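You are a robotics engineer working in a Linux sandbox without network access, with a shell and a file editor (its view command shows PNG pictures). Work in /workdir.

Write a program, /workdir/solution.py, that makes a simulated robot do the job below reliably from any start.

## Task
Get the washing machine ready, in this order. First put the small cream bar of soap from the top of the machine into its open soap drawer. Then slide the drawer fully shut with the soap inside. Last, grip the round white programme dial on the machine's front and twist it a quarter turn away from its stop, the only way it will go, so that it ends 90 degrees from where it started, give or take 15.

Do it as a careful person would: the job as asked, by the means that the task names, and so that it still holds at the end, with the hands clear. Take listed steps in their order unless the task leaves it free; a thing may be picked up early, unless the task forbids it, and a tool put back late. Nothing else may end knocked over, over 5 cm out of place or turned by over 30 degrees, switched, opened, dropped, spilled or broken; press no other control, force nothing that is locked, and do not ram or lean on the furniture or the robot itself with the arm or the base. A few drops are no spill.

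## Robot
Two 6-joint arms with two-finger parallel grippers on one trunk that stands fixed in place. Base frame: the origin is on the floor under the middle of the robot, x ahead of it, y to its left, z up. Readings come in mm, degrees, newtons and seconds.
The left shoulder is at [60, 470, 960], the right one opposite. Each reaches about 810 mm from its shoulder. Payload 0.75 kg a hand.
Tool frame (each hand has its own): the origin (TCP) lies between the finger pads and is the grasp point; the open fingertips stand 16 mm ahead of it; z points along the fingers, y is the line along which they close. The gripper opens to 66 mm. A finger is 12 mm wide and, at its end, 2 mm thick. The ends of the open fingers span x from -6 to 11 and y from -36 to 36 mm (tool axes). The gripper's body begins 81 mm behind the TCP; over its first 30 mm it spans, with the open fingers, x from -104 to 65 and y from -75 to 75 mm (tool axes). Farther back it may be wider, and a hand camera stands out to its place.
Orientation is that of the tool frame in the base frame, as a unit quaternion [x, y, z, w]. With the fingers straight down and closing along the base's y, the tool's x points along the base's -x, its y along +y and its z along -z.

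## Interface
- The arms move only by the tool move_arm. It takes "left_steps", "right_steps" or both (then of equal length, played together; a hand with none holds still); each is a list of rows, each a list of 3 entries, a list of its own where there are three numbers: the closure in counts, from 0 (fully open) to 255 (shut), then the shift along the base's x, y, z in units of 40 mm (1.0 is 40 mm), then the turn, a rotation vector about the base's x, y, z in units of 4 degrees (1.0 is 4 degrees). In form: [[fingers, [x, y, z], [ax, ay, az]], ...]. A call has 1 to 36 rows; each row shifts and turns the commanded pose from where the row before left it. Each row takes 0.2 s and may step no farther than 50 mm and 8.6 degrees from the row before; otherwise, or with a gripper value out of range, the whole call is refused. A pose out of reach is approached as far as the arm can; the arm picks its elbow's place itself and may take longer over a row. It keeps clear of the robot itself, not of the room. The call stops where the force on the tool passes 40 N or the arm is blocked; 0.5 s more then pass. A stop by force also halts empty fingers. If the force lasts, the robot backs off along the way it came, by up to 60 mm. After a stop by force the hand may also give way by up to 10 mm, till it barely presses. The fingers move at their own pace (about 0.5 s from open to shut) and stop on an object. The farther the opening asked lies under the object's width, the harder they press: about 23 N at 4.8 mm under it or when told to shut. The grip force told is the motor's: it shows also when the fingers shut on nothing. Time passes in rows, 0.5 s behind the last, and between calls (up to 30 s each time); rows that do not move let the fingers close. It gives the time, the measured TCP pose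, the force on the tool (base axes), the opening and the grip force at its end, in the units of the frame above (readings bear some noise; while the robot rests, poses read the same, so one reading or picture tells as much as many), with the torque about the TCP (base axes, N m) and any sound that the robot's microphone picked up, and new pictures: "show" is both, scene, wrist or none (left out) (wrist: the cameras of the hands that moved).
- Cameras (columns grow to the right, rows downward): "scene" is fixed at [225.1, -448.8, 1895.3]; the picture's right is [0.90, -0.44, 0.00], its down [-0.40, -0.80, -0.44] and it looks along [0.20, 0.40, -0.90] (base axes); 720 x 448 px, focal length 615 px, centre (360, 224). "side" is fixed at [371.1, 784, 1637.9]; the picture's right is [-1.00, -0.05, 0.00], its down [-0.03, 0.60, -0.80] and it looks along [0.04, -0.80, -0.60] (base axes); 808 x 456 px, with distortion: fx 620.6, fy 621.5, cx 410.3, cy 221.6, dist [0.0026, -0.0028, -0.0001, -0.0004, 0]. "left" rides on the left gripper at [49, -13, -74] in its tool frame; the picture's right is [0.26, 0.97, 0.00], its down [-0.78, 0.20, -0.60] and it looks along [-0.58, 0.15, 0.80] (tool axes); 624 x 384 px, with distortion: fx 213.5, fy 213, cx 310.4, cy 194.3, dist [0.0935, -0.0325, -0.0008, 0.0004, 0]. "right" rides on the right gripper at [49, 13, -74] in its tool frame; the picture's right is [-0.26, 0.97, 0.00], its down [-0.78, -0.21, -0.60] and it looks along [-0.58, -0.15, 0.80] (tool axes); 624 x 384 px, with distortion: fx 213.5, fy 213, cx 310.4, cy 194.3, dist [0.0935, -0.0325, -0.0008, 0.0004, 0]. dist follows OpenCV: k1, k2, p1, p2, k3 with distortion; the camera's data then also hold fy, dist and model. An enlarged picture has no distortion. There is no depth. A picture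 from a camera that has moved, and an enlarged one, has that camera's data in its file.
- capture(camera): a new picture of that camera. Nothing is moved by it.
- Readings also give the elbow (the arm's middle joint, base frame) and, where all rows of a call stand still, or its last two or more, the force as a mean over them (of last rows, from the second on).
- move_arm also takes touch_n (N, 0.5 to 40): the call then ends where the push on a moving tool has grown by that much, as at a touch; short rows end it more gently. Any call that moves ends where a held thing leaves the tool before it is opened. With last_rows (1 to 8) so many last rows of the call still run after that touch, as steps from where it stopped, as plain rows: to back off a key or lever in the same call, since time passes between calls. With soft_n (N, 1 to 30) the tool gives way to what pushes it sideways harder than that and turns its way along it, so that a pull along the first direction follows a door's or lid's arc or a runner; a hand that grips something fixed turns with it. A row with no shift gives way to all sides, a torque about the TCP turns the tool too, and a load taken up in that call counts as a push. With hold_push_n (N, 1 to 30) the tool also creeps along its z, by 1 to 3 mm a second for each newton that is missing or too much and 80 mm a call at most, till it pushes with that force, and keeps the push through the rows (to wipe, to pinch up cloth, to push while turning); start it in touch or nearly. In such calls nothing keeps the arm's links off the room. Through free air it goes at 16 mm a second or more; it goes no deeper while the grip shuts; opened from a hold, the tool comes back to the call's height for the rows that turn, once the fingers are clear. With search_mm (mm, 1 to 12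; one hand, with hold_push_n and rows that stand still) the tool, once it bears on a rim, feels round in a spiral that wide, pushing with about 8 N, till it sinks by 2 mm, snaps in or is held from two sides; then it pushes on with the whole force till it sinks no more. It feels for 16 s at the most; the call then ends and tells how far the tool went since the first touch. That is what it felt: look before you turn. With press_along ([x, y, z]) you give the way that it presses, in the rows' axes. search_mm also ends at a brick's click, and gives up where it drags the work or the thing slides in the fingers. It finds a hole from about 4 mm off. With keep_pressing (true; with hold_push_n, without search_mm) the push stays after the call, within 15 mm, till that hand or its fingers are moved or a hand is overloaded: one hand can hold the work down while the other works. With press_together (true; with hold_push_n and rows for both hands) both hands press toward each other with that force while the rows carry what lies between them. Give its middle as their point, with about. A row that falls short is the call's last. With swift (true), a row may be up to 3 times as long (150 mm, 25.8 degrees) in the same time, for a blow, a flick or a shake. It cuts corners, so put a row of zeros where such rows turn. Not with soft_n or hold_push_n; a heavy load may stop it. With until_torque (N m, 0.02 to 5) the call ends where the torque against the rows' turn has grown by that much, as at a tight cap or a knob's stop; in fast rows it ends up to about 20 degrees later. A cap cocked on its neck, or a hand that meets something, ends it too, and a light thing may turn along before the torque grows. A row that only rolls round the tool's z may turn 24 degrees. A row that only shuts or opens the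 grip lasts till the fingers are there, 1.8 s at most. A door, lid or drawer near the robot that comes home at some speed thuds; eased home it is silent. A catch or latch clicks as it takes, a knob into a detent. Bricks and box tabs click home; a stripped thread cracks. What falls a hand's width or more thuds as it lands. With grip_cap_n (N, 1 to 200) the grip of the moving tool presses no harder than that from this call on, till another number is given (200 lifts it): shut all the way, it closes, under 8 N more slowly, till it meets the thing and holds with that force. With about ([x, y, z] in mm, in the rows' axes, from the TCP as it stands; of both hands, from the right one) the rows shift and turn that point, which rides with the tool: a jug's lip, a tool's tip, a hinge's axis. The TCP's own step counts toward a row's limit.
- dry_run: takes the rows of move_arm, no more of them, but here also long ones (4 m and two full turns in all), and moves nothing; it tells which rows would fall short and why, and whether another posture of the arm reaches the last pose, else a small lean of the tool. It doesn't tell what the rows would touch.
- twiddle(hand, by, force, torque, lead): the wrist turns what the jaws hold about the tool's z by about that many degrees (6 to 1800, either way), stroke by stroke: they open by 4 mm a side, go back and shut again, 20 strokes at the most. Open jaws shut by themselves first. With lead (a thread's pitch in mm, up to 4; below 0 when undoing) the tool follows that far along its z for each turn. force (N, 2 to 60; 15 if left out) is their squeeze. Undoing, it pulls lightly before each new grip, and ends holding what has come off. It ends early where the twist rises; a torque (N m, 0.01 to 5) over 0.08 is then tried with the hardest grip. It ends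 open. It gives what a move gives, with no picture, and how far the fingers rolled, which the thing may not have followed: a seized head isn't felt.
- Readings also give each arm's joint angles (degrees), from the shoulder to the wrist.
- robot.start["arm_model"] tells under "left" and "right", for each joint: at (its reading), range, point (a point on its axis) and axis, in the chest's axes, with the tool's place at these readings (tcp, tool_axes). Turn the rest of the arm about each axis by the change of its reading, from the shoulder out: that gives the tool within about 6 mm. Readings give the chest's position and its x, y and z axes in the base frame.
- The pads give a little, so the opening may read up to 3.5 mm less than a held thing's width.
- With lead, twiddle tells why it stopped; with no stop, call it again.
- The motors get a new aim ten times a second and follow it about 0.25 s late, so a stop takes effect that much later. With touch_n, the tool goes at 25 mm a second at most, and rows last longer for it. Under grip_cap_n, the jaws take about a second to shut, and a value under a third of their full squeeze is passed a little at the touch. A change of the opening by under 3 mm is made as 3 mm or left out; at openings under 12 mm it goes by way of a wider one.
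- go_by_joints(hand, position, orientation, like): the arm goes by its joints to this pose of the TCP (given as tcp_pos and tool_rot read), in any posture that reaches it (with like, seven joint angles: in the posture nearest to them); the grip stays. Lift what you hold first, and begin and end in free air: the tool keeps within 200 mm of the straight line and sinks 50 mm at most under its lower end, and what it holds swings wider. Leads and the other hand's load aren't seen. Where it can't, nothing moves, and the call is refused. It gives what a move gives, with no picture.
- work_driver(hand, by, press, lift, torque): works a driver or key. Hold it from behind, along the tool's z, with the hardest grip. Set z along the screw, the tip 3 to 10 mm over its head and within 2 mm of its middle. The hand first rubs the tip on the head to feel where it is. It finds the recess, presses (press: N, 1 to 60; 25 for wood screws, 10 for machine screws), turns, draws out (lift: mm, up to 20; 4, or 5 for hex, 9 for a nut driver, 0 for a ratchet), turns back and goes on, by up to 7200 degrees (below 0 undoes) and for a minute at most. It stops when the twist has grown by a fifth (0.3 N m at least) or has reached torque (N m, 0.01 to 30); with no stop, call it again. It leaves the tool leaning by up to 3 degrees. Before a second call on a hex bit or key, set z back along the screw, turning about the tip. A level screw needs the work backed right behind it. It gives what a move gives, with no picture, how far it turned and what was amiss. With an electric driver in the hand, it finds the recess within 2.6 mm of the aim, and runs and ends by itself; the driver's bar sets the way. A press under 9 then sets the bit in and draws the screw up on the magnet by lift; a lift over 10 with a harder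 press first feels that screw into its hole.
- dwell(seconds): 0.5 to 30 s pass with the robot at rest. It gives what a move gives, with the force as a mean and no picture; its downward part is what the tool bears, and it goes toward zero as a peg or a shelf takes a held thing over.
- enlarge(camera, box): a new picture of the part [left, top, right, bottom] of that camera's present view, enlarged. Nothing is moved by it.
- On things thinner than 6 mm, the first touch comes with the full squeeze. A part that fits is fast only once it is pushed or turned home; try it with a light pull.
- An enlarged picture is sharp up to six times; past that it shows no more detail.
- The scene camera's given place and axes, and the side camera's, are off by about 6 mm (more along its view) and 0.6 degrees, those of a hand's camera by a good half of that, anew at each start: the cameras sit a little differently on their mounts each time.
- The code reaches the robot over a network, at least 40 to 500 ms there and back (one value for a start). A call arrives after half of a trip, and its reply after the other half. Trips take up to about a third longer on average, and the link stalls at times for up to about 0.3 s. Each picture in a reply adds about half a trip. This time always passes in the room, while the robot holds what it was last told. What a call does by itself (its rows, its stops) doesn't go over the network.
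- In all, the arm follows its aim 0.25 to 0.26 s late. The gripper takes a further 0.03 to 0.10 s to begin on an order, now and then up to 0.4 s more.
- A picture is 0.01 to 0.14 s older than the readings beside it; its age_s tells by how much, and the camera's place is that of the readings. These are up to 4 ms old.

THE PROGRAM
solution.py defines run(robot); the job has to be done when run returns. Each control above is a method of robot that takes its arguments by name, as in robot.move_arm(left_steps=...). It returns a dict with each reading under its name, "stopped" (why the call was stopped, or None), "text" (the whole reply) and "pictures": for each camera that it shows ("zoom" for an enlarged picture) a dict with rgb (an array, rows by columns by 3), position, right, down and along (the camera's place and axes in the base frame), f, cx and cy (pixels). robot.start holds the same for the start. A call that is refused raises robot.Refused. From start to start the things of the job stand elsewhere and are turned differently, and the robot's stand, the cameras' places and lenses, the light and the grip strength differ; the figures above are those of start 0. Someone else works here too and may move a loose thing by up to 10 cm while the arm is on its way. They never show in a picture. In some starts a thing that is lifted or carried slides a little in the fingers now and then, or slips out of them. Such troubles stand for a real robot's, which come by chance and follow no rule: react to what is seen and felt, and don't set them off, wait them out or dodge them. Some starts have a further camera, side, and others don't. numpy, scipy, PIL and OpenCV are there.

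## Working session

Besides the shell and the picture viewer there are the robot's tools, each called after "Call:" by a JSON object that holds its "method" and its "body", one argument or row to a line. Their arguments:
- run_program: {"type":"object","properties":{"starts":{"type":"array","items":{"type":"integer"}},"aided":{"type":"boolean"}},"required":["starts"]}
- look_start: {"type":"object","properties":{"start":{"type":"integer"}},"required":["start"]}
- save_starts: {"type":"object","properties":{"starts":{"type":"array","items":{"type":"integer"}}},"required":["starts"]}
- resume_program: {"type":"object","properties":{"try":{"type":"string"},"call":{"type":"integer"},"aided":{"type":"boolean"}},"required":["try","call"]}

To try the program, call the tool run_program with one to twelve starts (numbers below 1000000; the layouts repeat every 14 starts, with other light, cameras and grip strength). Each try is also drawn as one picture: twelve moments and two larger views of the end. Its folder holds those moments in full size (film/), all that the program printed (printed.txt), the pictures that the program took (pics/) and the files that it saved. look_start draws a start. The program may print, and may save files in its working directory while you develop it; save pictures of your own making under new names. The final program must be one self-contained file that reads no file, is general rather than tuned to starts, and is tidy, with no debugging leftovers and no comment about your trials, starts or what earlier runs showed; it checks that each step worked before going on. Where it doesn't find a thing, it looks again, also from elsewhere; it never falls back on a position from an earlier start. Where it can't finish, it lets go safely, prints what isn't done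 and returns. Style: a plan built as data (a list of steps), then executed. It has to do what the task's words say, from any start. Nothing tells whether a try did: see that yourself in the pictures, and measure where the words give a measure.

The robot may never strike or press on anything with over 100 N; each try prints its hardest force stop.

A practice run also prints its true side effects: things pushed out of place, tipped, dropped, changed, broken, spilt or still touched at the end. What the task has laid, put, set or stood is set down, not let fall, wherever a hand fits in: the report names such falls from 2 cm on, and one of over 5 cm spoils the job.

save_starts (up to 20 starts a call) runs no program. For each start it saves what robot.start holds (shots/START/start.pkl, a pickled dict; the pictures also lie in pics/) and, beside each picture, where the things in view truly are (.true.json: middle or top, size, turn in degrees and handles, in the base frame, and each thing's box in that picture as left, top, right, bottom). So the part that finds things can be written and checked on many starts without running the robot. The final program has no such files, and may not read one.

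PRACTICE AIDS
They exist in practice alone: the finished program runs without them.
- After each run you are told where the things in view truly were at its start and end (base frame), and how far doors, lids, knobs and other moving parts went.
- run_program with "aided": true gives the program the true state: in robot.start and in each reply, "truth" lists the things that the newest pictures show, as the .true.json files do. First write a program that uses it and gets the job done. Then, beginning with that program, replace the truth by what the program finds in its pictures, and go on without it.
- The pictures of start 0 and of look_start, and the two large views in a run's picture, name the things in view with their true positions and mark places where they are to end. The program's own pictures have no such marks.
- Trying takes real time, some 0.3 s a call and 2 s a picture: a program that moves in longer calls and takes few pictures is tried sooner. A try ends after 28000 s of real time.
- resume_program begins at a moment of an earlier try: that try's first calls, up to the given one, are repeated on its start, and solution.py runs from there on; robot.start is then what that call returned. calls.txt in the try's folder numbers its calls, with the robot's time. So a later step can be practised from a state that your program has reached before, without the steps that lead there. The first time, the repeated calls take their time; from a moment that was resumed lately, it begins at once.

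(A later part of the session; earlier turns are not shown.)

```bash
cd /workdir; ls runs/002_start4 runs/002_start4/*/; head -c 5000 runs/002_start4/printed.txt; echo; head -20 runs/002_start4/calls.txt
```

```text
runs/002_start4:
calls.txt
film
film.png
pics
printed.txt
solution.py

runs/002_start4/film/:
00_0s.png
01_0s.png
02_5s.png
03_5s.png
04_10s.png
05_10s.png
06_16s.png
07_16s.png
08_21s.png
09_21s.png
10_21s.png
11_21s.png

runs/002_start4/pics/:
000_left.json
000_left.png
000_right.json
000_right.png
000_scene.json
000_scene.png
000_side.json
000_side.png
001_zoom.json
001_zoom.png
002_zoom.json
002_zoom.png
003_zoom.json
003_zoom.png
004_zoom.json
004_zoom.png
005_zoom.json
005_zoom.png
006_zoom.json
006_zoom.png
036_right.json
036_right.png
/workdir/runs/002_start4 ['.link', 'solution.py', 'printed.txt', 'pics']
['Refused', 'start']
{'guest soap': {'name': 'guest soap', 'centre': [590.0, -266.0, 860.0], 'size': [48.0, 75.0, 20.0], 'yaw': 169.0, 'tilt': 0, 'foot_top_z': [850.0, 870.0]}, 'washing machine soap drawer': {'name': 'washing machine soap drawer', 'centre': [387.0, 16.0, 770.0], 'handles': [[282.0, 20.0, 751.0]], 'moves': 'slides', 'axis': [-1.0, 0.0, 0.0], 'now': 170.0, 'shut_open': [0.0, 200.0]}, 'washing machine program dial': {'name': 'washing machine program dial', 'centre': [466.0, -165.0, 776.0], 'handles': [[464.0, -165.0, 776.0]], 'moves': 'turns', 'axis': [1.0, 0.0, 0.0], 'pivot': [476.0, -165.0, 776.0], 'now': 0.0, 'shut_open': [0.0, 315.0]}, 'washing powder cup': {'name': 'washing powder cup', 'centre': [525.0, 10.0, 905.0], 'size': [76.0, 72.0, 110.0], 'yaw': -90.0, 'tilt': 0, 'foot_top_z': [850.0, 960.0]}}
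scene washing machine soap drawer [213, 146, 433, 311] (448, 720, 3) {'position': array([ 3.0000e-01, -2.5440e+02,  1.8455e+03]), 'right': array([ 0.4456, -0.8952,  0.    ]), 'down': array([-0.8186, -0.4074, -0.4049]), 'along': array([ 0.3625,  0.1804, -0.9144]), 'f': 1671.0, 'cx': 460.5, 'cy': 211.8, 'age_s': 0.108} 2.72 times; it has an f, cx and cy of its own ['stopped', 'text', '2.72 times; it has an f, cx and cy of its own', 'truth', 'pictures']
scene washing machine program dial [367, 187, 487, 277] (448, 720, 3) {'position': array([ 3.0000e-01, -2.5440e+02,  1.8455e+03]), 'right': array([ 0.4456, -0.8952,  0.    ]), 'down': array([-0.8186, -0.4074, -0.4049]), 'along': array([ 0.3625,  0.1804, -0.9144]), 'f': 3063.5, 'cx': 26.5, 'cy': 184.2, 'age_s': 0.086} 4.98 times; it has an f, cx and cy of its own ['stopped', 'text', '4.98 times; it has an f, cx and cy of its own', 'truth', 'pictures']
scene guest soap [451, 135, 571, 225] (448, 720, 3) {'position': array([ 3.0000e-01, -2.5440e+02,  1.8455e+03]), 'right': array([ 0.4456, -0.8952,  0.    ]), 'down': array([-0.8186, -0.4074, -0.4049]), 'along': array([ 0.3625,  0.1804, -0.9144]), 'f': 3063.5, 'cx': -391.6, 'cy': 443.0, 'age_s': 0.063} 4.98 times; it has an f, cx and cy of its own ['stopped', 'text', '4.98 times; it has an f, cx and cy of its own', 'truth', 'pictures']
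side washing machine soap drawer [277, 259, 497, 424] (455, 808, 3) {'position': array([ 512.8,  662.6, 1778.4]), 'right': array([-0.9668,  0.2555,  0.    ]), 'down': array([ 0.1834,  0.6941, -0.6961]), 'along': array([-0.1778, -0.6731, -0.7179]), 'f': 1714.8, 'cx': 468.3, 'cy': -103.2, 'age_s': 0.069} 2.76 times; it has an f, cx and cy of its own ['stopped', 'text', '2.76 times; it has an f, cx and cy of its own', 'truth', 'pictures']
side washing machine program dial [270, 232, 390, 322] (455, 808, 3) {'position': array([ 512.8,  662.6, 1778.4]), 'right': array([-0.9668,  0.2555,  0.    ]), 'down': array([ 0.1834,  0.6941, -0.6961]), 'along': array([-0.1778, -0.6731, -0.7179]), 'f': 3145.5, 'cx': 810.8, 'cy': -52.9, 'age_s': 0.056} 5.07 times; it has an f, cx and cy of its own ['stopped', 'text', '5.07 times; it has an f, cx and cy of its own', 'truth', 'pictures']
side guest soap [197, 180, 317, 270] (455, 808, 3) {'position': array([ 512.8,  662.6, 1778.4]), 'right': array([-0.9668,  0.2555,  0.    ]), 'down': array([ 0.1834,  0.6941, -0.6961]), 'along': array([-0.1778, -0.6731, -0.7179]), 'f': 3145.5, 'cx': 1180.6, 'cy': 210.4, 'age_s': 0.1} 5.07 times; it has an f, cx and cy of its own ['stopped', 'text', '5.07 times; it has an f, cx and cy of its own', 'truth', 'pictures']
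clock: 1.5
left_tcp_pos: [345.3, 77.1, 1019.4]
left_tool_rot: [0.0, 1.0, 0.004, -0.005]
left_ft_force: [2.7, -3.2, 1.9]
left_mean force: [2.32, -3.76, 2.32]
left_moment: [0.21, 0.07, 0.04]
left_finger_gap: 66.0
left_grip_force: 0.0
left_joint angles: [53.9, 26.9, 0.0, 59.5, 0.2, 94.4, 53.9]
left_elbow: [171.0, 316.9, 1201.1]
right_tcp_pos: [270.2, -761.5, 1095.9]
right_tool_rot: [0.001, 1.0, 0.005, -0.007]
right_ft_force: [0.6, -0.9, 1.5]
right_mean force: [-0.03, -1.55, 0.97]
right_moment: [-0.02, -0.09, 0.01]
right_finger_gap: 66.0
right_grip_force: 0.1
right_joint angles: [-54.0, 1.1, 0.0, 81.9, -0.3, 98.0, -54.0]
right_elbow: [98.0, -523.0, 1259.1]
right joints allow a turn about the tool's z of: [230.0, -120.0]
chest position: [0.1, -0.1, 960.2]
chest axes: [[1.0, 0.0, 0.0], [0.0, 1.0, 0.0], [0.0, 0.0, 1.0]]
[270.2, -761.4, 1095.9] 2.2
[270.2, -761.4, 1095.8] 3.0
[270.2, -761.4, 1095.8] 3.8
[269.7, -759.8, 1196.5] 5.4
[269.9, -760.1, 1197.4] 6.3
[272.0, -763.9, 1090.9] 7.9
[271.8, -763.4, 1090.1] 8.9
up2 [271.8, -763.3, 1090.2] [4.1, -7.4, 0.1]
up2 [271.3, -762.8, 1090.6] [-0.1, -0.4, -7.9]
up2 [271.3, -762.8, 1093.4] [-0.9, 1.2, -7.5]
up2 [271.5, -762.6, 1096.3] [-0.7, 0.5, -7.3]
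up2 [271.1, -762.2, 1098.4] [-1.2, 2.0, -7.6]
up2 [271.1, -762.3, 1100.9] [-1.3, 1.9, -8.6]
up2 [271.1, -762.5, 1104.5] [-2.3, 4.8, -8.4]
up2 [271.3, -762.5, 1108.3] [-3.4, 6.2, -8.2]
y2 [271.3, -762.5, 1108.5] [3.2, -4.0, 0.6]
y2 [271.4, -
1 0.1 s enlarge
2 0.2 s enlarge
3 0.3 s enlarge
4 0.4 s enlarge
5 0.6 s enlarge
6 0.7 s enlarge
7 1.5 s move_arm
8 2.2 s move_arm
9 3.0 s move_arm
10 3.8 s move_arm
11 5.4 s move_arm
12 6.3 s move_arm
13 7.9 s move_arm
14 8.9 s move_arm
15 9.7 s move_arm
16 10.4 s move_arm
17 11.2 s move_arm
18 12.0 s move_arm
19 12.8 s move_arm
20 13.5 s move_arm
```

View /workdir/runs/002_start4/pics/001_zoom.png

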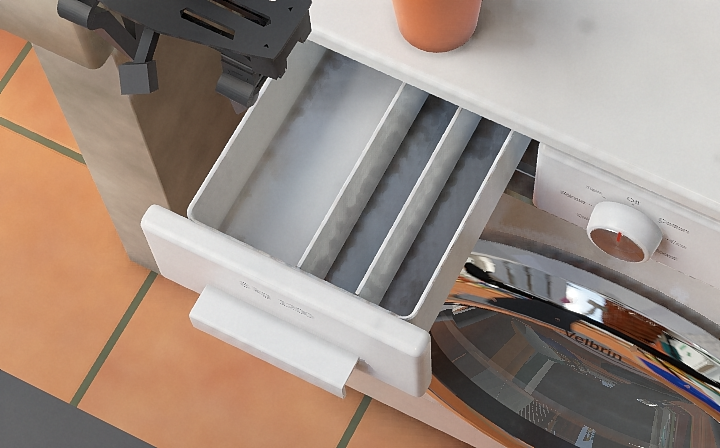

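View /workdir/runs/002_start4/pics/002_zoom.png

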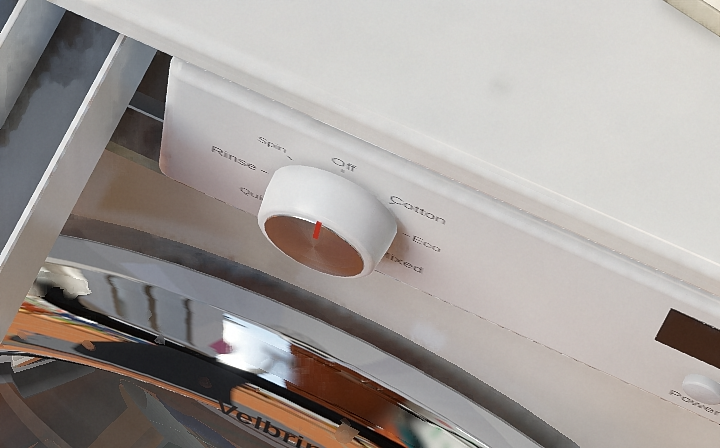

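View /workdir/runs/002_start4/pics/003_zoom.png

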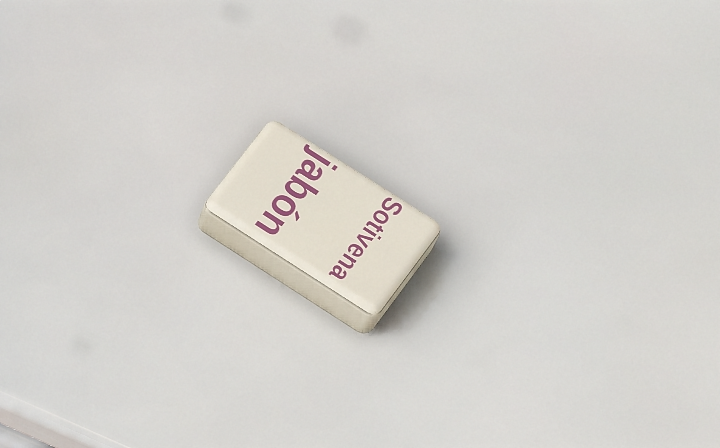

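View /workdir/runs/002_start4/pics/004_zoom.png

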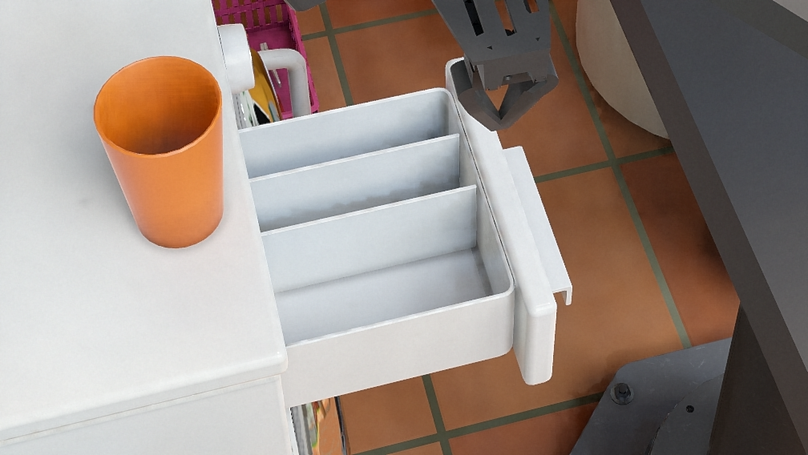

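```bash
mkdir -p /workdir/dev; cd /workdir/dev; cat > util.py <<'EOF'
import json, numpy as np, cv2
from PIL import Image
def load(path):
    p=json.load(open(path[:-4]+'.json'))
    for k in ('position','right','down','along','dist'):
        if k in p: p[k]=np.array(p[k],float)
    p['rgb']=np.array(Image.open(path).convert('RGB'))
    return p
def ray(p,u):
    d=p['along']+p['right']*(u[0]-p['cx'])/p['f']+p['down']*(u[1]-p['cy'])/p.get('fy',p['f'])
    return d/np.linalg.norm(d)
def onplane(p,u,ax,v):
    d=ray(p,u); return p['position']+d*(v-p['position'][ax])/d[ax]
def proj(p,X):
    d=np.array(X,float)-p['position']
    return np.array([p['cx']+p['f']*(d@p['right'])/(d@p['along']), p['cy']+p.get('fy',p['f'])*(d@p['down'])/(d@p['along'])]).T
def tri(obs):
    A=np.zeros((3,3));b=np.zeros(3)
    for p,u in obs:
        d=ray(p,u);M=np.eye(3)-np.outer(d,d);A+=M;b+=M@p['position']
    return np.linalg.solve(A,b)
def montage(ims,cols,path,scale=1.0):
    ims=[cv2.resize(np.ascontiguousarray(i),None,fx=scale,fy=scale,interpolation=cv2.INTER_AREA) if scale!=1 else i for i in ims]
    h=max(i.shape[0] for i in ims);w=max(i.shape[1] for i in ims)
    rows=(len(ims)+cols-1)//cols
    M=np.zeros((rows*h,cols*w,3),np.uint8)
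    for k,i in enumerate(ims):
        if i.ndim==2:i=np.dstack([i]*3)
        M[(k//cols)*h:(k//cols)*h+i.shape[0],(k%cols)*w:(k%cols)*w+i.shape[1]]=i
    Image.fromarray(M).save(path)
EOF
python3 -c "
from util import *
np.set_printoptions(precision=1,suppress=True)
d='../runs/002_start4/pics/'
a=load(d+'001_zoom.png');b=load(d+'004_zoom.png');c=load(d+'002_zoom.png');s=load(d+'003_zoom.png')
O=np.array([476,-165,0])
print('dial',proj(a,[452,-165,776]),proj(b,[464,-165,776]),proj(c,[452,-165,776]), 'soap',proj(s,[590,-266,870]), 'cup',proj(a,[525,10,850]),proj(b,[525,10,850]),proj(b,[525,10,960]))
# shift principal points to match
a['cx']+=0;
for n,ua,ub in [('div1 front',(298,265),(476,186)),('div2 front',(357,293),(458,134)),('handle +y outer top',(190,316),(571,291)),('handle -y outer top',(344,386),(522,147)),('panel +y top outer',(141,222),(556,305)),('panel -y top inner',(430,332),(447,60)),('tray +y front corner',(187,214),(514,291)),('tray -y front',(412,320),(447,88)),('dial face',(617,246),(252,57)),('cup base',(437,22),(182,215))]:
    X=tri([(a,ua),(b,ub)]);print(n,X-O,proj(a,X)-ua,proj(b,X)-ub)
for u in [(259,225),(372,262),(317,222),(312,272)]: print(onplane(c,u,0,452)-O)
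"
```

```text
dial [635.5 250.6] [249.1  49.4] [347.3 255.3] soap [366.6 212.6] cup [456.3  16.6] [190.9 200.6] [169.5  95.9]
div1 front [-143.5  190.8  814.1] [ 8.3 -6. ] [9.5 2.6]
div2 front [-143.   146.2  813.7] [ 8.9 -6.5] [9.9 2.8]
handle +y outer top [-193.4  253.7  761. ] [ 8.4 -5.6] [9.7 2.3]
handle -y outer top [-192.4  134.1  765.6] [ 7.3 -5.3] [8. 2.]
panel +y top outer [-166.8  296.6  824.4] [ 8.  -5.2] [9.6 2.3]
panel -y top inner [-149.4   89.   823.9] [ 8.4 -6.4] [9.1 2.7]
tray +y front corner [-145.4  275.3  815.8] [ 7.7 -5.2] [9.2 2.3]
tray -y front [-144.6  105.3  814. ] [ 7.7 -5.8] [8.4 2.4]
dial face [-18.7  10.3 773.4] [ 7.7 -6.4] [8.6 3.2]
cup base [ 50.1 184.3 843.1] [ 8.1 -6.8] [10.5  3.8]
[-24.   36.  767.5]
[-24.   -9.8 779.9]
[-24.   14.2 793.2]
[-24.   11.8 746.4]
```

```bash
cd /workdir; cat > dev/base.py <<'EOF'
import numpy as np, cv2, pickle
from scipy.spatial.transform import Rotation as Rot
np.set_printoptions(precision=1,suppress=True,linewidth=160)
DOWN=np.array([[-1.,0,0],[0,1,0],[0,0,-1]])
def rv(v): return Rot.from_rotvec(np.radians(v)).as_matrix()
def logr(R): return np.degrees(Rot.from_matrix(R).as_rotvec())
def aim(yaw=0,pitch=0,roll=0):
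    return rv([0,0,yaw])@rv([roll,0,0])@rv([0,-pitch,0])@DOWN
LOG=[]
class Arm:
    def __init__(s,robot,side):
        s.robot=robot;s.side=side;s.r=robot.start;s.grip=0
    @property
    def p(s): return np.array(s.r[s.side+'_tcp_pos'],float)
    @property
    def R(s): return Rot.from_quat(s.r[s.side+'_tool_rot']).as_matrix()
    @property
    def q(s): return np.array(s.r[s.side+'_joint angles'],float)
    @property
    def F(s): return np.array(s.r[s.side+'_ft_force'],float)
    def rows(s,rows,**kw):
        for i in range(0,len(rows),36):
            s.r=s.robot.move_arm(**{s.side+'_steps':rows[i:i+36]},**kw)
            if s.r['stopped']: print('STOP',s.r['stopped']);break
        return s.r
    def shift(s,d,w=(0,0,0),step=30,turn=6,**kw):
        d=np.array(d,float);w=np.array(w,float)
        n=int(max(1,np.ceil(np.linalg.norm(d)/step),np.ceil(np.linalg.norm(w)/turn)))
        return s.rows([[s.grip,(d/n/40).tolist(),(w/n/4).tolist()]]*n,**kw)
    def goto(s,p,R=None,fix=1,**kw):
        R=s.R if R is None else R
        for k in range(1+fix):
            d=np.array(p)-s.p;w=logr(R@s.R.T)
            if k and np.linalg.norm(d)<2.5 and np.linalg.norm(w)<1: break
            s.shift(d,w,**kw)
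            if s.r['stopped']:break
        print(s.side,'goto',np.array(p,float),'err',s.p-p,logr(s.R@R.T),'q',s.q,'F',s.F)
    def fingers(s,g,**kw):
        s.grip=g;return s.rows([[g,[0,0,0],[0,0,0]]]*2,**kw)
    def snap(s,tag,cam=None,box=None):
        cam=cam or s.side
        r=s.robot.capture(camera=cam) if box is None else s.robot.enlarge(camera=cam,box=[int(v) for v in box])
        pic=list(r['pictures'].values())[0]
        LOG.append(dict(tag=tag,cam=cam,pic=pic,side=s.side,p=s.p,R=s.R,q=s.q,gap=s.r[s.side+'_finger_gap'],truth=r.get('truth')))
        pickle.dump(LOG,open('log.pkl','wb'))
        return pic
    def zoom(s,tag,cam,X,w):
        p=s.robot.start['pictures'][cam];d=np.array(X)-p['position'];z=d@p['along']
        u=np.array([p['cx']+p['f']*(d@p['right'])/z,p['cy']+p['f']*(d@p['down'])/z]);h=w*p['f']/z
        H,W=p['rgb'].shape[:2]
        return s.snap(tag,cam,[max(0,u[0]-h),max(0,u[1]-h*H/W),min(W,u[0]+h),min(H,u[1]+h*H/W)])
def truth(robot):
    return {t['name'].split()[-1]:t for t in robot.start['truth']}
EOF
cat dev/base.py > solution.py; cat >> solution.py <<'EOF'
def run(robot):
    T=truth(robot); O=np.array(T['dial']['pivot']); O[2]=0
    L=Arm(robot,'left');R=Arm(robot,'right')
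    L.goto([330,250,1150],DOWN,fix=0); L.goto([300,640,1120],DOWN,fix=0)
    sc=robot.start['pictures']['scene']
    P=np.array([430,-250,1120.])
    R.goto([330,-500,1150],DOWN,fix=0)
    R.goto(P,DOWN)
    # hand seen along its x and y by the scene camera
    z=np.array([1,0,0.]);v=P-sc['position'];v/=np.linalg.norm(v);z=z-v*(z@v);z/=np.linalg.norm(z)
    A=np.column_stack([v,np.cross(z,v),z])
    R.goto(P,A);R.zoom('hand_x','scene',R.p-R.R[:,2]*70,170);R.snap('open')
    R.fingers(70);print(R.r['right_finger_gap']);R.zoom('hand_x48','scene',R.p-R.R[:,2]*70,170);R.snap('g70')
    R.goto(P,A@rv([0,0,90]));R.zoom('hand_y','scene',R.p-R.R[:,2]*70,170)
    R.goto(P,A@rv([0,0,170]));R.zoom('hand_-x','scene',R.p-R.R[:,2]*70,170)
    R.goto(P,A@rv([0,0,80]));R.goto(P,A)
    R.fingers(255);print(R.r['right_finger_gap']);R.snap('shut');R.fingers(0)
    S=np.array(T['soap']['centre'])
    R.goto(S+[-60,-20,130],aim(20,40));R.snap('soap_far')
    R.goto(S+[-30,-10,60],aim(20,40));R.snap('soap_near')
    R.goto(O+[-130,100,1000],aim(0,30));R.snap('drawer1')
    R.goto(O+[-90,224,920],aim(5,35,5));R.snap('drawer2')
    R.goto(O+[-80,224,870],aim(5,35,5));R.snap('drawer3');R.zoom('drawer3s','scene',O+[-80,224,850],220)
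    R.goto(O+[-90,224,930],aim(5,35,5),fix=0)
    R.goto(O+[-110,-30,930],aim(0,45),fix=0);R.snap('dial0')
    R.goto(O+[-100,-30,850],aim(0,70),fix=0);R.snap('dial1')
    R.goto(O+[-80,-10,776],aim(0,90));R.snap('dial2')
    R.goto(O+[-50,0,776],aim(0,90));R.snap('dial3');R.zoom('dial3s','scene',O+[-80,0,776],220)
    print(R.r['text'])
EOF
```

```text
(no output)
```

Call:
{"method": "run_program", "body": {
  "starts": [4],
  "aided": true
}}

```text
start 4: the program ran to its end; ended at 53 s after 51 calls; force stops 0; side effects: none; picture: runs/003_start4/film.png
truly, at the start (base frame, mm): guest soap middle [590.0, -266.0, 860.0], turned 169.0 degrees; washing machine soap drawer middle [387.0, 16.0, 770.0], slid to 170.0 (shut 0.0, open 200.0); washing machine program dial middle [466.0, -165.0, 776.0], turned to 0.0 degrees (shut 0.0, open 315.0); washing powder cup middle [525.0, 10.0, 905.0], turned -90.0 degrees
truly, at the end (base frame, mm): guest soap middle [652.0, -243.0, 860.0], turned 162.0 degrees; washing machine soap drawer middle [387.0, 16.0, 770.0], slid to 170.0 (shut 0.0, open 200.0); washing machine program dial middle [466.0, -165.0, 776.0], turned to 0.0 degrees (shut 0.0, open 315.0); washing machine power button middle [474.0, -320.0, 760.0], slid to -0.0 (shut 0.0, open 2.0); washing machine start button middle [474.0, -425.0, 760.0], slid to -0.0 (shut 0.0, open 2.0); washing powder cup middle [525.0, 10.0, 905.0], turned -90.0 degrees; washing machine door middle [473.0, -172.0, 442.0], turned to 0.0 degrees (shut 0.0, open 130.0)
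truly, parts that move: washing machine soap drawer slides from 0 (shut) to 200 (open) mm: 170 at the start, 170 to 170 on the way, 170 at the end; washing machine program dial turns from 0 (shut) to 315 (open) degrees: 0 at the start, 0 to 0 on the way, 0 at the end; washing machine start button slides from 0 (shut) to 2 (open) mm: -0 at the start, -0 to -0 on the way, -0 at the end; washing machine power button slides from 0 (shut) to 2 (open) mm: -0 at the start, -0 to -0 on the way, -0 at the end; washing machine door turns from 0 (shut) to 130 (open) degrees: 0 at the start, 0 to 0 on the way, 0 at the end
8.    0.6 -28.2] q [  48.2    8.1    0.   131.3 -139.7   90.5  175.5] F [-5.6 -6.6  0.5]
right goto [ 430. -250. 1120.] err [-0.3  0.6  2.5] [-0.  -0.3  0.1] q [  48.1    8.3    0.   131.2 -140.2   91.   151.4] F [-0.4  0.7  6.4]
0.0
right goto [ 530. -286.  990.] err [-0.3  0.5 -1. ] [ 0.3  0.2 -0.1] q [ 21.8   7.2   0.  103.9  -2.   29.1   3.4] F [-13.4  -4.5  -3. ]
right goto [ 560. -276.  920.] err [ 1.  -0.2 -1.1] [ 0.1 -0.   0.2] q [ 21.4  18.4   0.  102.5  -2.1  19.1   2.9] F [-14.2  -4.3   2. ]
right goto [ 346.  -65. 1000.] err [-0.5  0.7 -2.1] [-0.3  0.5 -0.2] q [ 65.4  18.7   0.   81.6 -28.9  69.4  73.3] F [-1.4 -6.4 -1.4]
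right goto [386.  59. 920.] err [-1.4 -1.3  0.1] [-0.1  0.3 -0.3] q [ 67.2  44.1   0.   55.6 -32.1  62.7  74.6] F [ -8.7 -20.9  -1. ]
right goto [396.  59. 870.] err [1. 1. 1.] [ 0.4 -0.2  0.1] q [ 66.1  48.2   0.   57.7 -34.2  56.2  77.5] F [-0.1  2.3  4.9]
right goto [386.  59. 930.] err [  0.3  -4.  -31.6] [-2.9  1.3  0.3] q [ 66.9  46.6   0.   54.6 -31.8  63.5  73. ] F [ 0.7 -0.7 -8.4]
right goto [ 366. -195.  930.] err [ 0.6  4.4 23. ] [ 1.3 -0.5  0.5] q [ 59.2   1.9   0.  121.4 -58.   45.1  97.9] F [ 4.7 12.6 -2.2]
right goto [ 376. -195.  850.] err [ 2.1 -0.1 13.5] [ 1.3 -0.6  0.5] q [  64.5   25.4    0.   131.4 -107.    61.9  157.8] F [2.1 0.6 5.7]
right goto [ 396. -175.  776.] err [-12.  -13.6  43.6] [ 0.2 10.2  0.6] q [  65.5   40.9    0.   126.4 -112.4   74.6  168.3] F [-1.9 -6.7  7.6]
right goto [ 426. -165.  776.] err [-41.9 -23.3  43.7] [ 0.2 10.1  0.6] q [  65.5   40.9    0.   126.4 -112.4   74.6  168.3] F [-1.3 -6.2  6.8]
clock: 52.6
left_tcp_pos: [295.3, 645.8, 1131.9]
left_tool_rot: [-0.002, 1.0, -0.013, 0.007]
left_ft_force: [-1.8, -1.4, -0.4]
left_moment: [-0.01, 0.03, 0.01]
left_finger_gap: 66.0
left_grip_force: 0.0
left_joint angles: [-37.9, -10.8, 0.0, 88.2, 1.7, 103.0, -37.4]
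left_elbow: [61.9, 471.1, 1266.1]
right_tcp_pos: [384.1, -188.3, 819.7]
right_tool_rot: [-0.002, 0.767, 0.005, 0.642]
right_ft_force: [-1.3, -6.2, 6.8]
right_moment: [0.0, 0.15, 0.12]
right_finger_gap: 66.0
right_grip_force: 0.0
right_joint angles: [65.5, 40.9, 0.0, 126.4, -112.4, 74.6, 168.3]
right_elbow: [159.9, -250.1, 1148.1]
right hand out of reach, approached as far as the arm can: row 1 (row 1: the arm would meet the robot's body; short by 22.0 mm and 3.0 degrees)
right joints allow a turn about the tool's z of: [0.0, -340.0]
chest position: [0.1, -0.1, 960.2]
chest axes: [[1.0, 0.0, 0.0], [0.0, 1.0, 0.0], [0.0, 0.0, 1.0]]
```

```bash
cd /workdir/dev; head -12 ../runs/003_start4/printed.txt; python3 -c "
from util import *
import pickle
L=pickle.load(open('../runs/003_start4/log.pkl','rb'))
D={l['tag']:l for l in L}
print(list(D))
montage([D[k]['pic']['rgb'] for k in ('hand_x','hand_x48','hand_y','hand_-x')],2,'../pics/a.png')
montage([D[k]['pic']['rgb'] for k in ('soap_far','soap_near','drawer1','drawer2','drawer3','dial0','dial1','dial2')],2,'../pics/b.png')
"
```

```text
left goto [ 330.  250. 1150.] err [ 3.8 -4.7 -2.7] [0.1 0.6 0.1] q [ 39.2   2.    0.   70.7   0.4 107.9  39.4] F [ 7.3 -7.2  2.8]
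left goto [ 300.  640. 1120.] err [-6.8  2.4 10.5] [-1.7 -0.3  0. ] q [-37.6 -11.2   0.   88.9   1.6 103.2 -37.2] F [ -9.8  -8.  -10.1]
right goto [ 330. -500. 1150.] err [ 2.2 -0.8 -3.3] [-0.5  1.   0. ] q [ -6.  -13.4   0.   87.8  -0.6 106.6  -6.3] F [-2.7 -0.3 -8.8]
right goto [ 430. -250. 1120.] err [-0.3  1.8  0.2] [-0.3 -0.3  0.1] q [ 31.2  17.1   0.   55.3  -0.5 107.6  30.9] F [-15.   -8.6 -10.9]
right goto [ 430. -250. 1120.] err [ 0.5 -1.6  1.7] [-0.4  0.6  0.6] q [  47.7    7.5    0.   132.  -140.6   89.8  151.5] F [-1.7 -1.1  4.9]
48.0
right goto [ 430. -250. 1120.] err [ 1.1 -1.6  1. ] [-57.2   0.1 -33.4] q [  47.6    8.     0.   131.7 -140.7   90.5  175.5] F [-4.  -7.1  4.4]
right goto [ 430. -250. 1120.] err [ 0.5 -0.5  1.2] [-125.9    0.4  -73.9] q [  47.9    8.1    0.   131.5 -140.2   90.5  175.5] F [-5.6 -7.9  2.6]
right goto [ 430. -250. 1120.] err [0.5 0.2 1.9] [-48.    0.6 -28.2] q [  48.2    8.1    0.   131.3 -139.7   90.5  175.5] F [-5.6 -6.6  0.5]
right goto [ 430. -250. 1120.] err [-0.3  0.6  2.5] [-0.  -0.3  0.1] q [  48.1    8.3    0.   131.2 -140.2   91.   151.4] F [-0.4  0.7  6.4]
0.0
right goto [ 530. -286.  990.] err [-0.3  0.5 -1. ] [ 0.3  0.2 -0.1] q [ 21.8   7.2   0.  103.9  -2.   29.1   3.4] F [-13.4  -4.5  -3. ]
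['hand_x', 'open', 'hand_x48', 'g70', 'hand_y', 'hand_-x', 'shut', 'soap_far', 'soap_near', 'drawer1', 'drawer2', 'drawer3', 'drawer3s', 'dial0', 'dial1', 'dial2', 'dial3', 'dial3s']
```

View /workdir/pics/a.png

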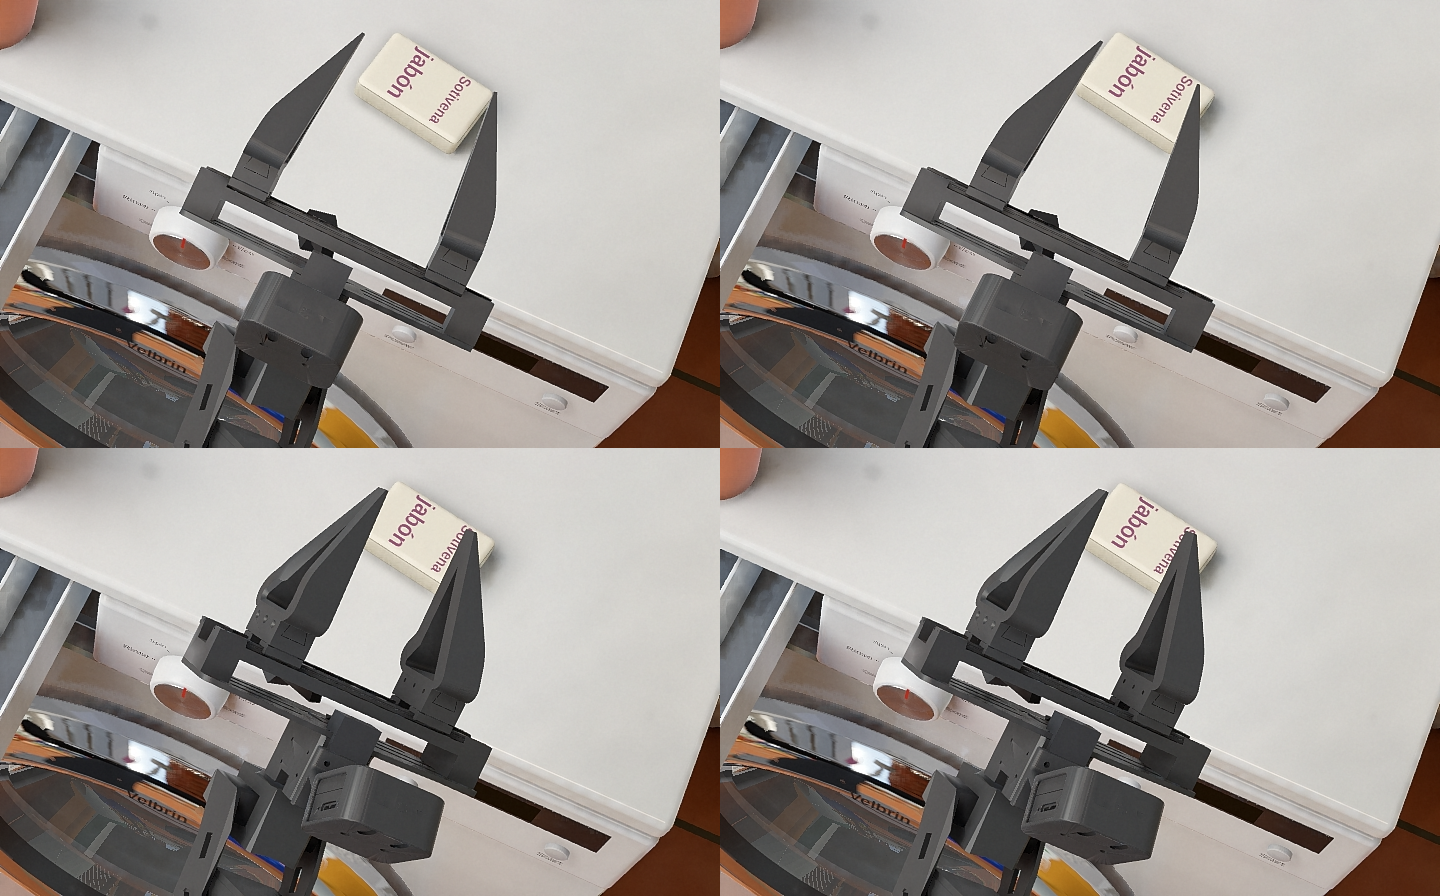

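View /workdir/pics/b.png

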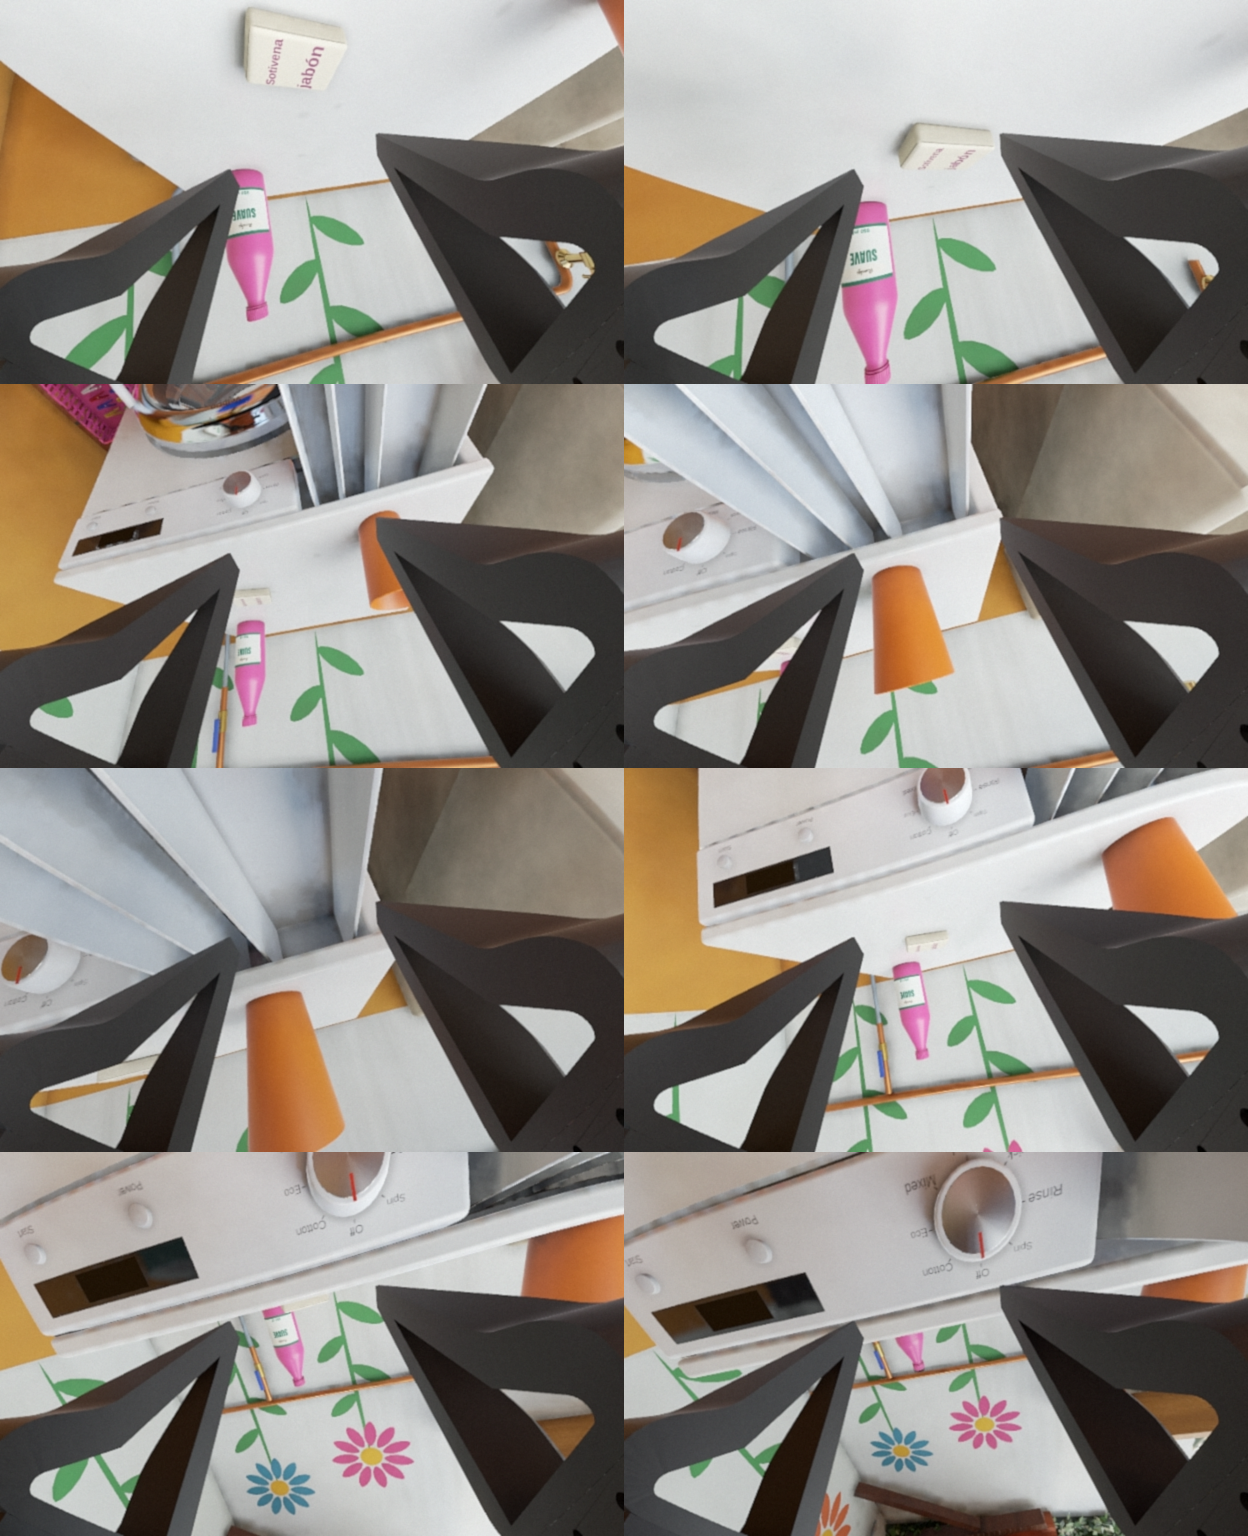

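```bash
cd /workdir; cat dev/base.py > solution.py; cat >> solution.py <<'EOF'
def run(robot):
    T=truth(robot); O=np.array(T['dial']['pivot']); O[2]=0
    L=Arm(robot,'left');R=Arm(robot,'right')
    L.goto([330,250,1150],DOWN,fix=0); L.goto([300,640,1120],DOWN,fix=0)
    R.goto([330,-500,1150],DOWN,fix=0);R.goto([280,-700,1120],DOWN,fix=0)
    R.snap('scene','scene')
    for c in ('scene','side'):
        if c in robot.start['pictures']:
            R.zoom(c+'_drawer',c,O+[-80,170,790],230)
    R.goto([330,-400,1100],aim(20,25),fix=0)
    R.goto(O+[-20,-60,1000],aim(10,30),fix=0)
    R.shift([0,0,0],R.R[:,2]*-180)
    FL=rv([0,0,180])
    for tag,p,a in [('f0',[-60,100,960],aim(10,30)),('f1',[-90,224,920],aim(10,32)),('f2',[-90,224,870],aim(10,32)),('f3',[-90,224,920],aim(75,25)),('f4',[-90,224,870],aim(80,22,-8)),('f5',[-90,224,930],aim(10,32)),('f6',[-90,0,930],aim(0,45)),('f7',[-60,0,850],aim(0,60)),('f8',[-50,0,810],aim(0,70))]:
        R.goto(O+p,a@FL);R.snap(tag)
        if tag in('f2','f8'): R.snap(tag+'z','right',[156,0,468,192]);R.zoom(tag+'s','scene',R.p-R.R[:,2]*50,200)
EOF
```

```text
(no output)
```

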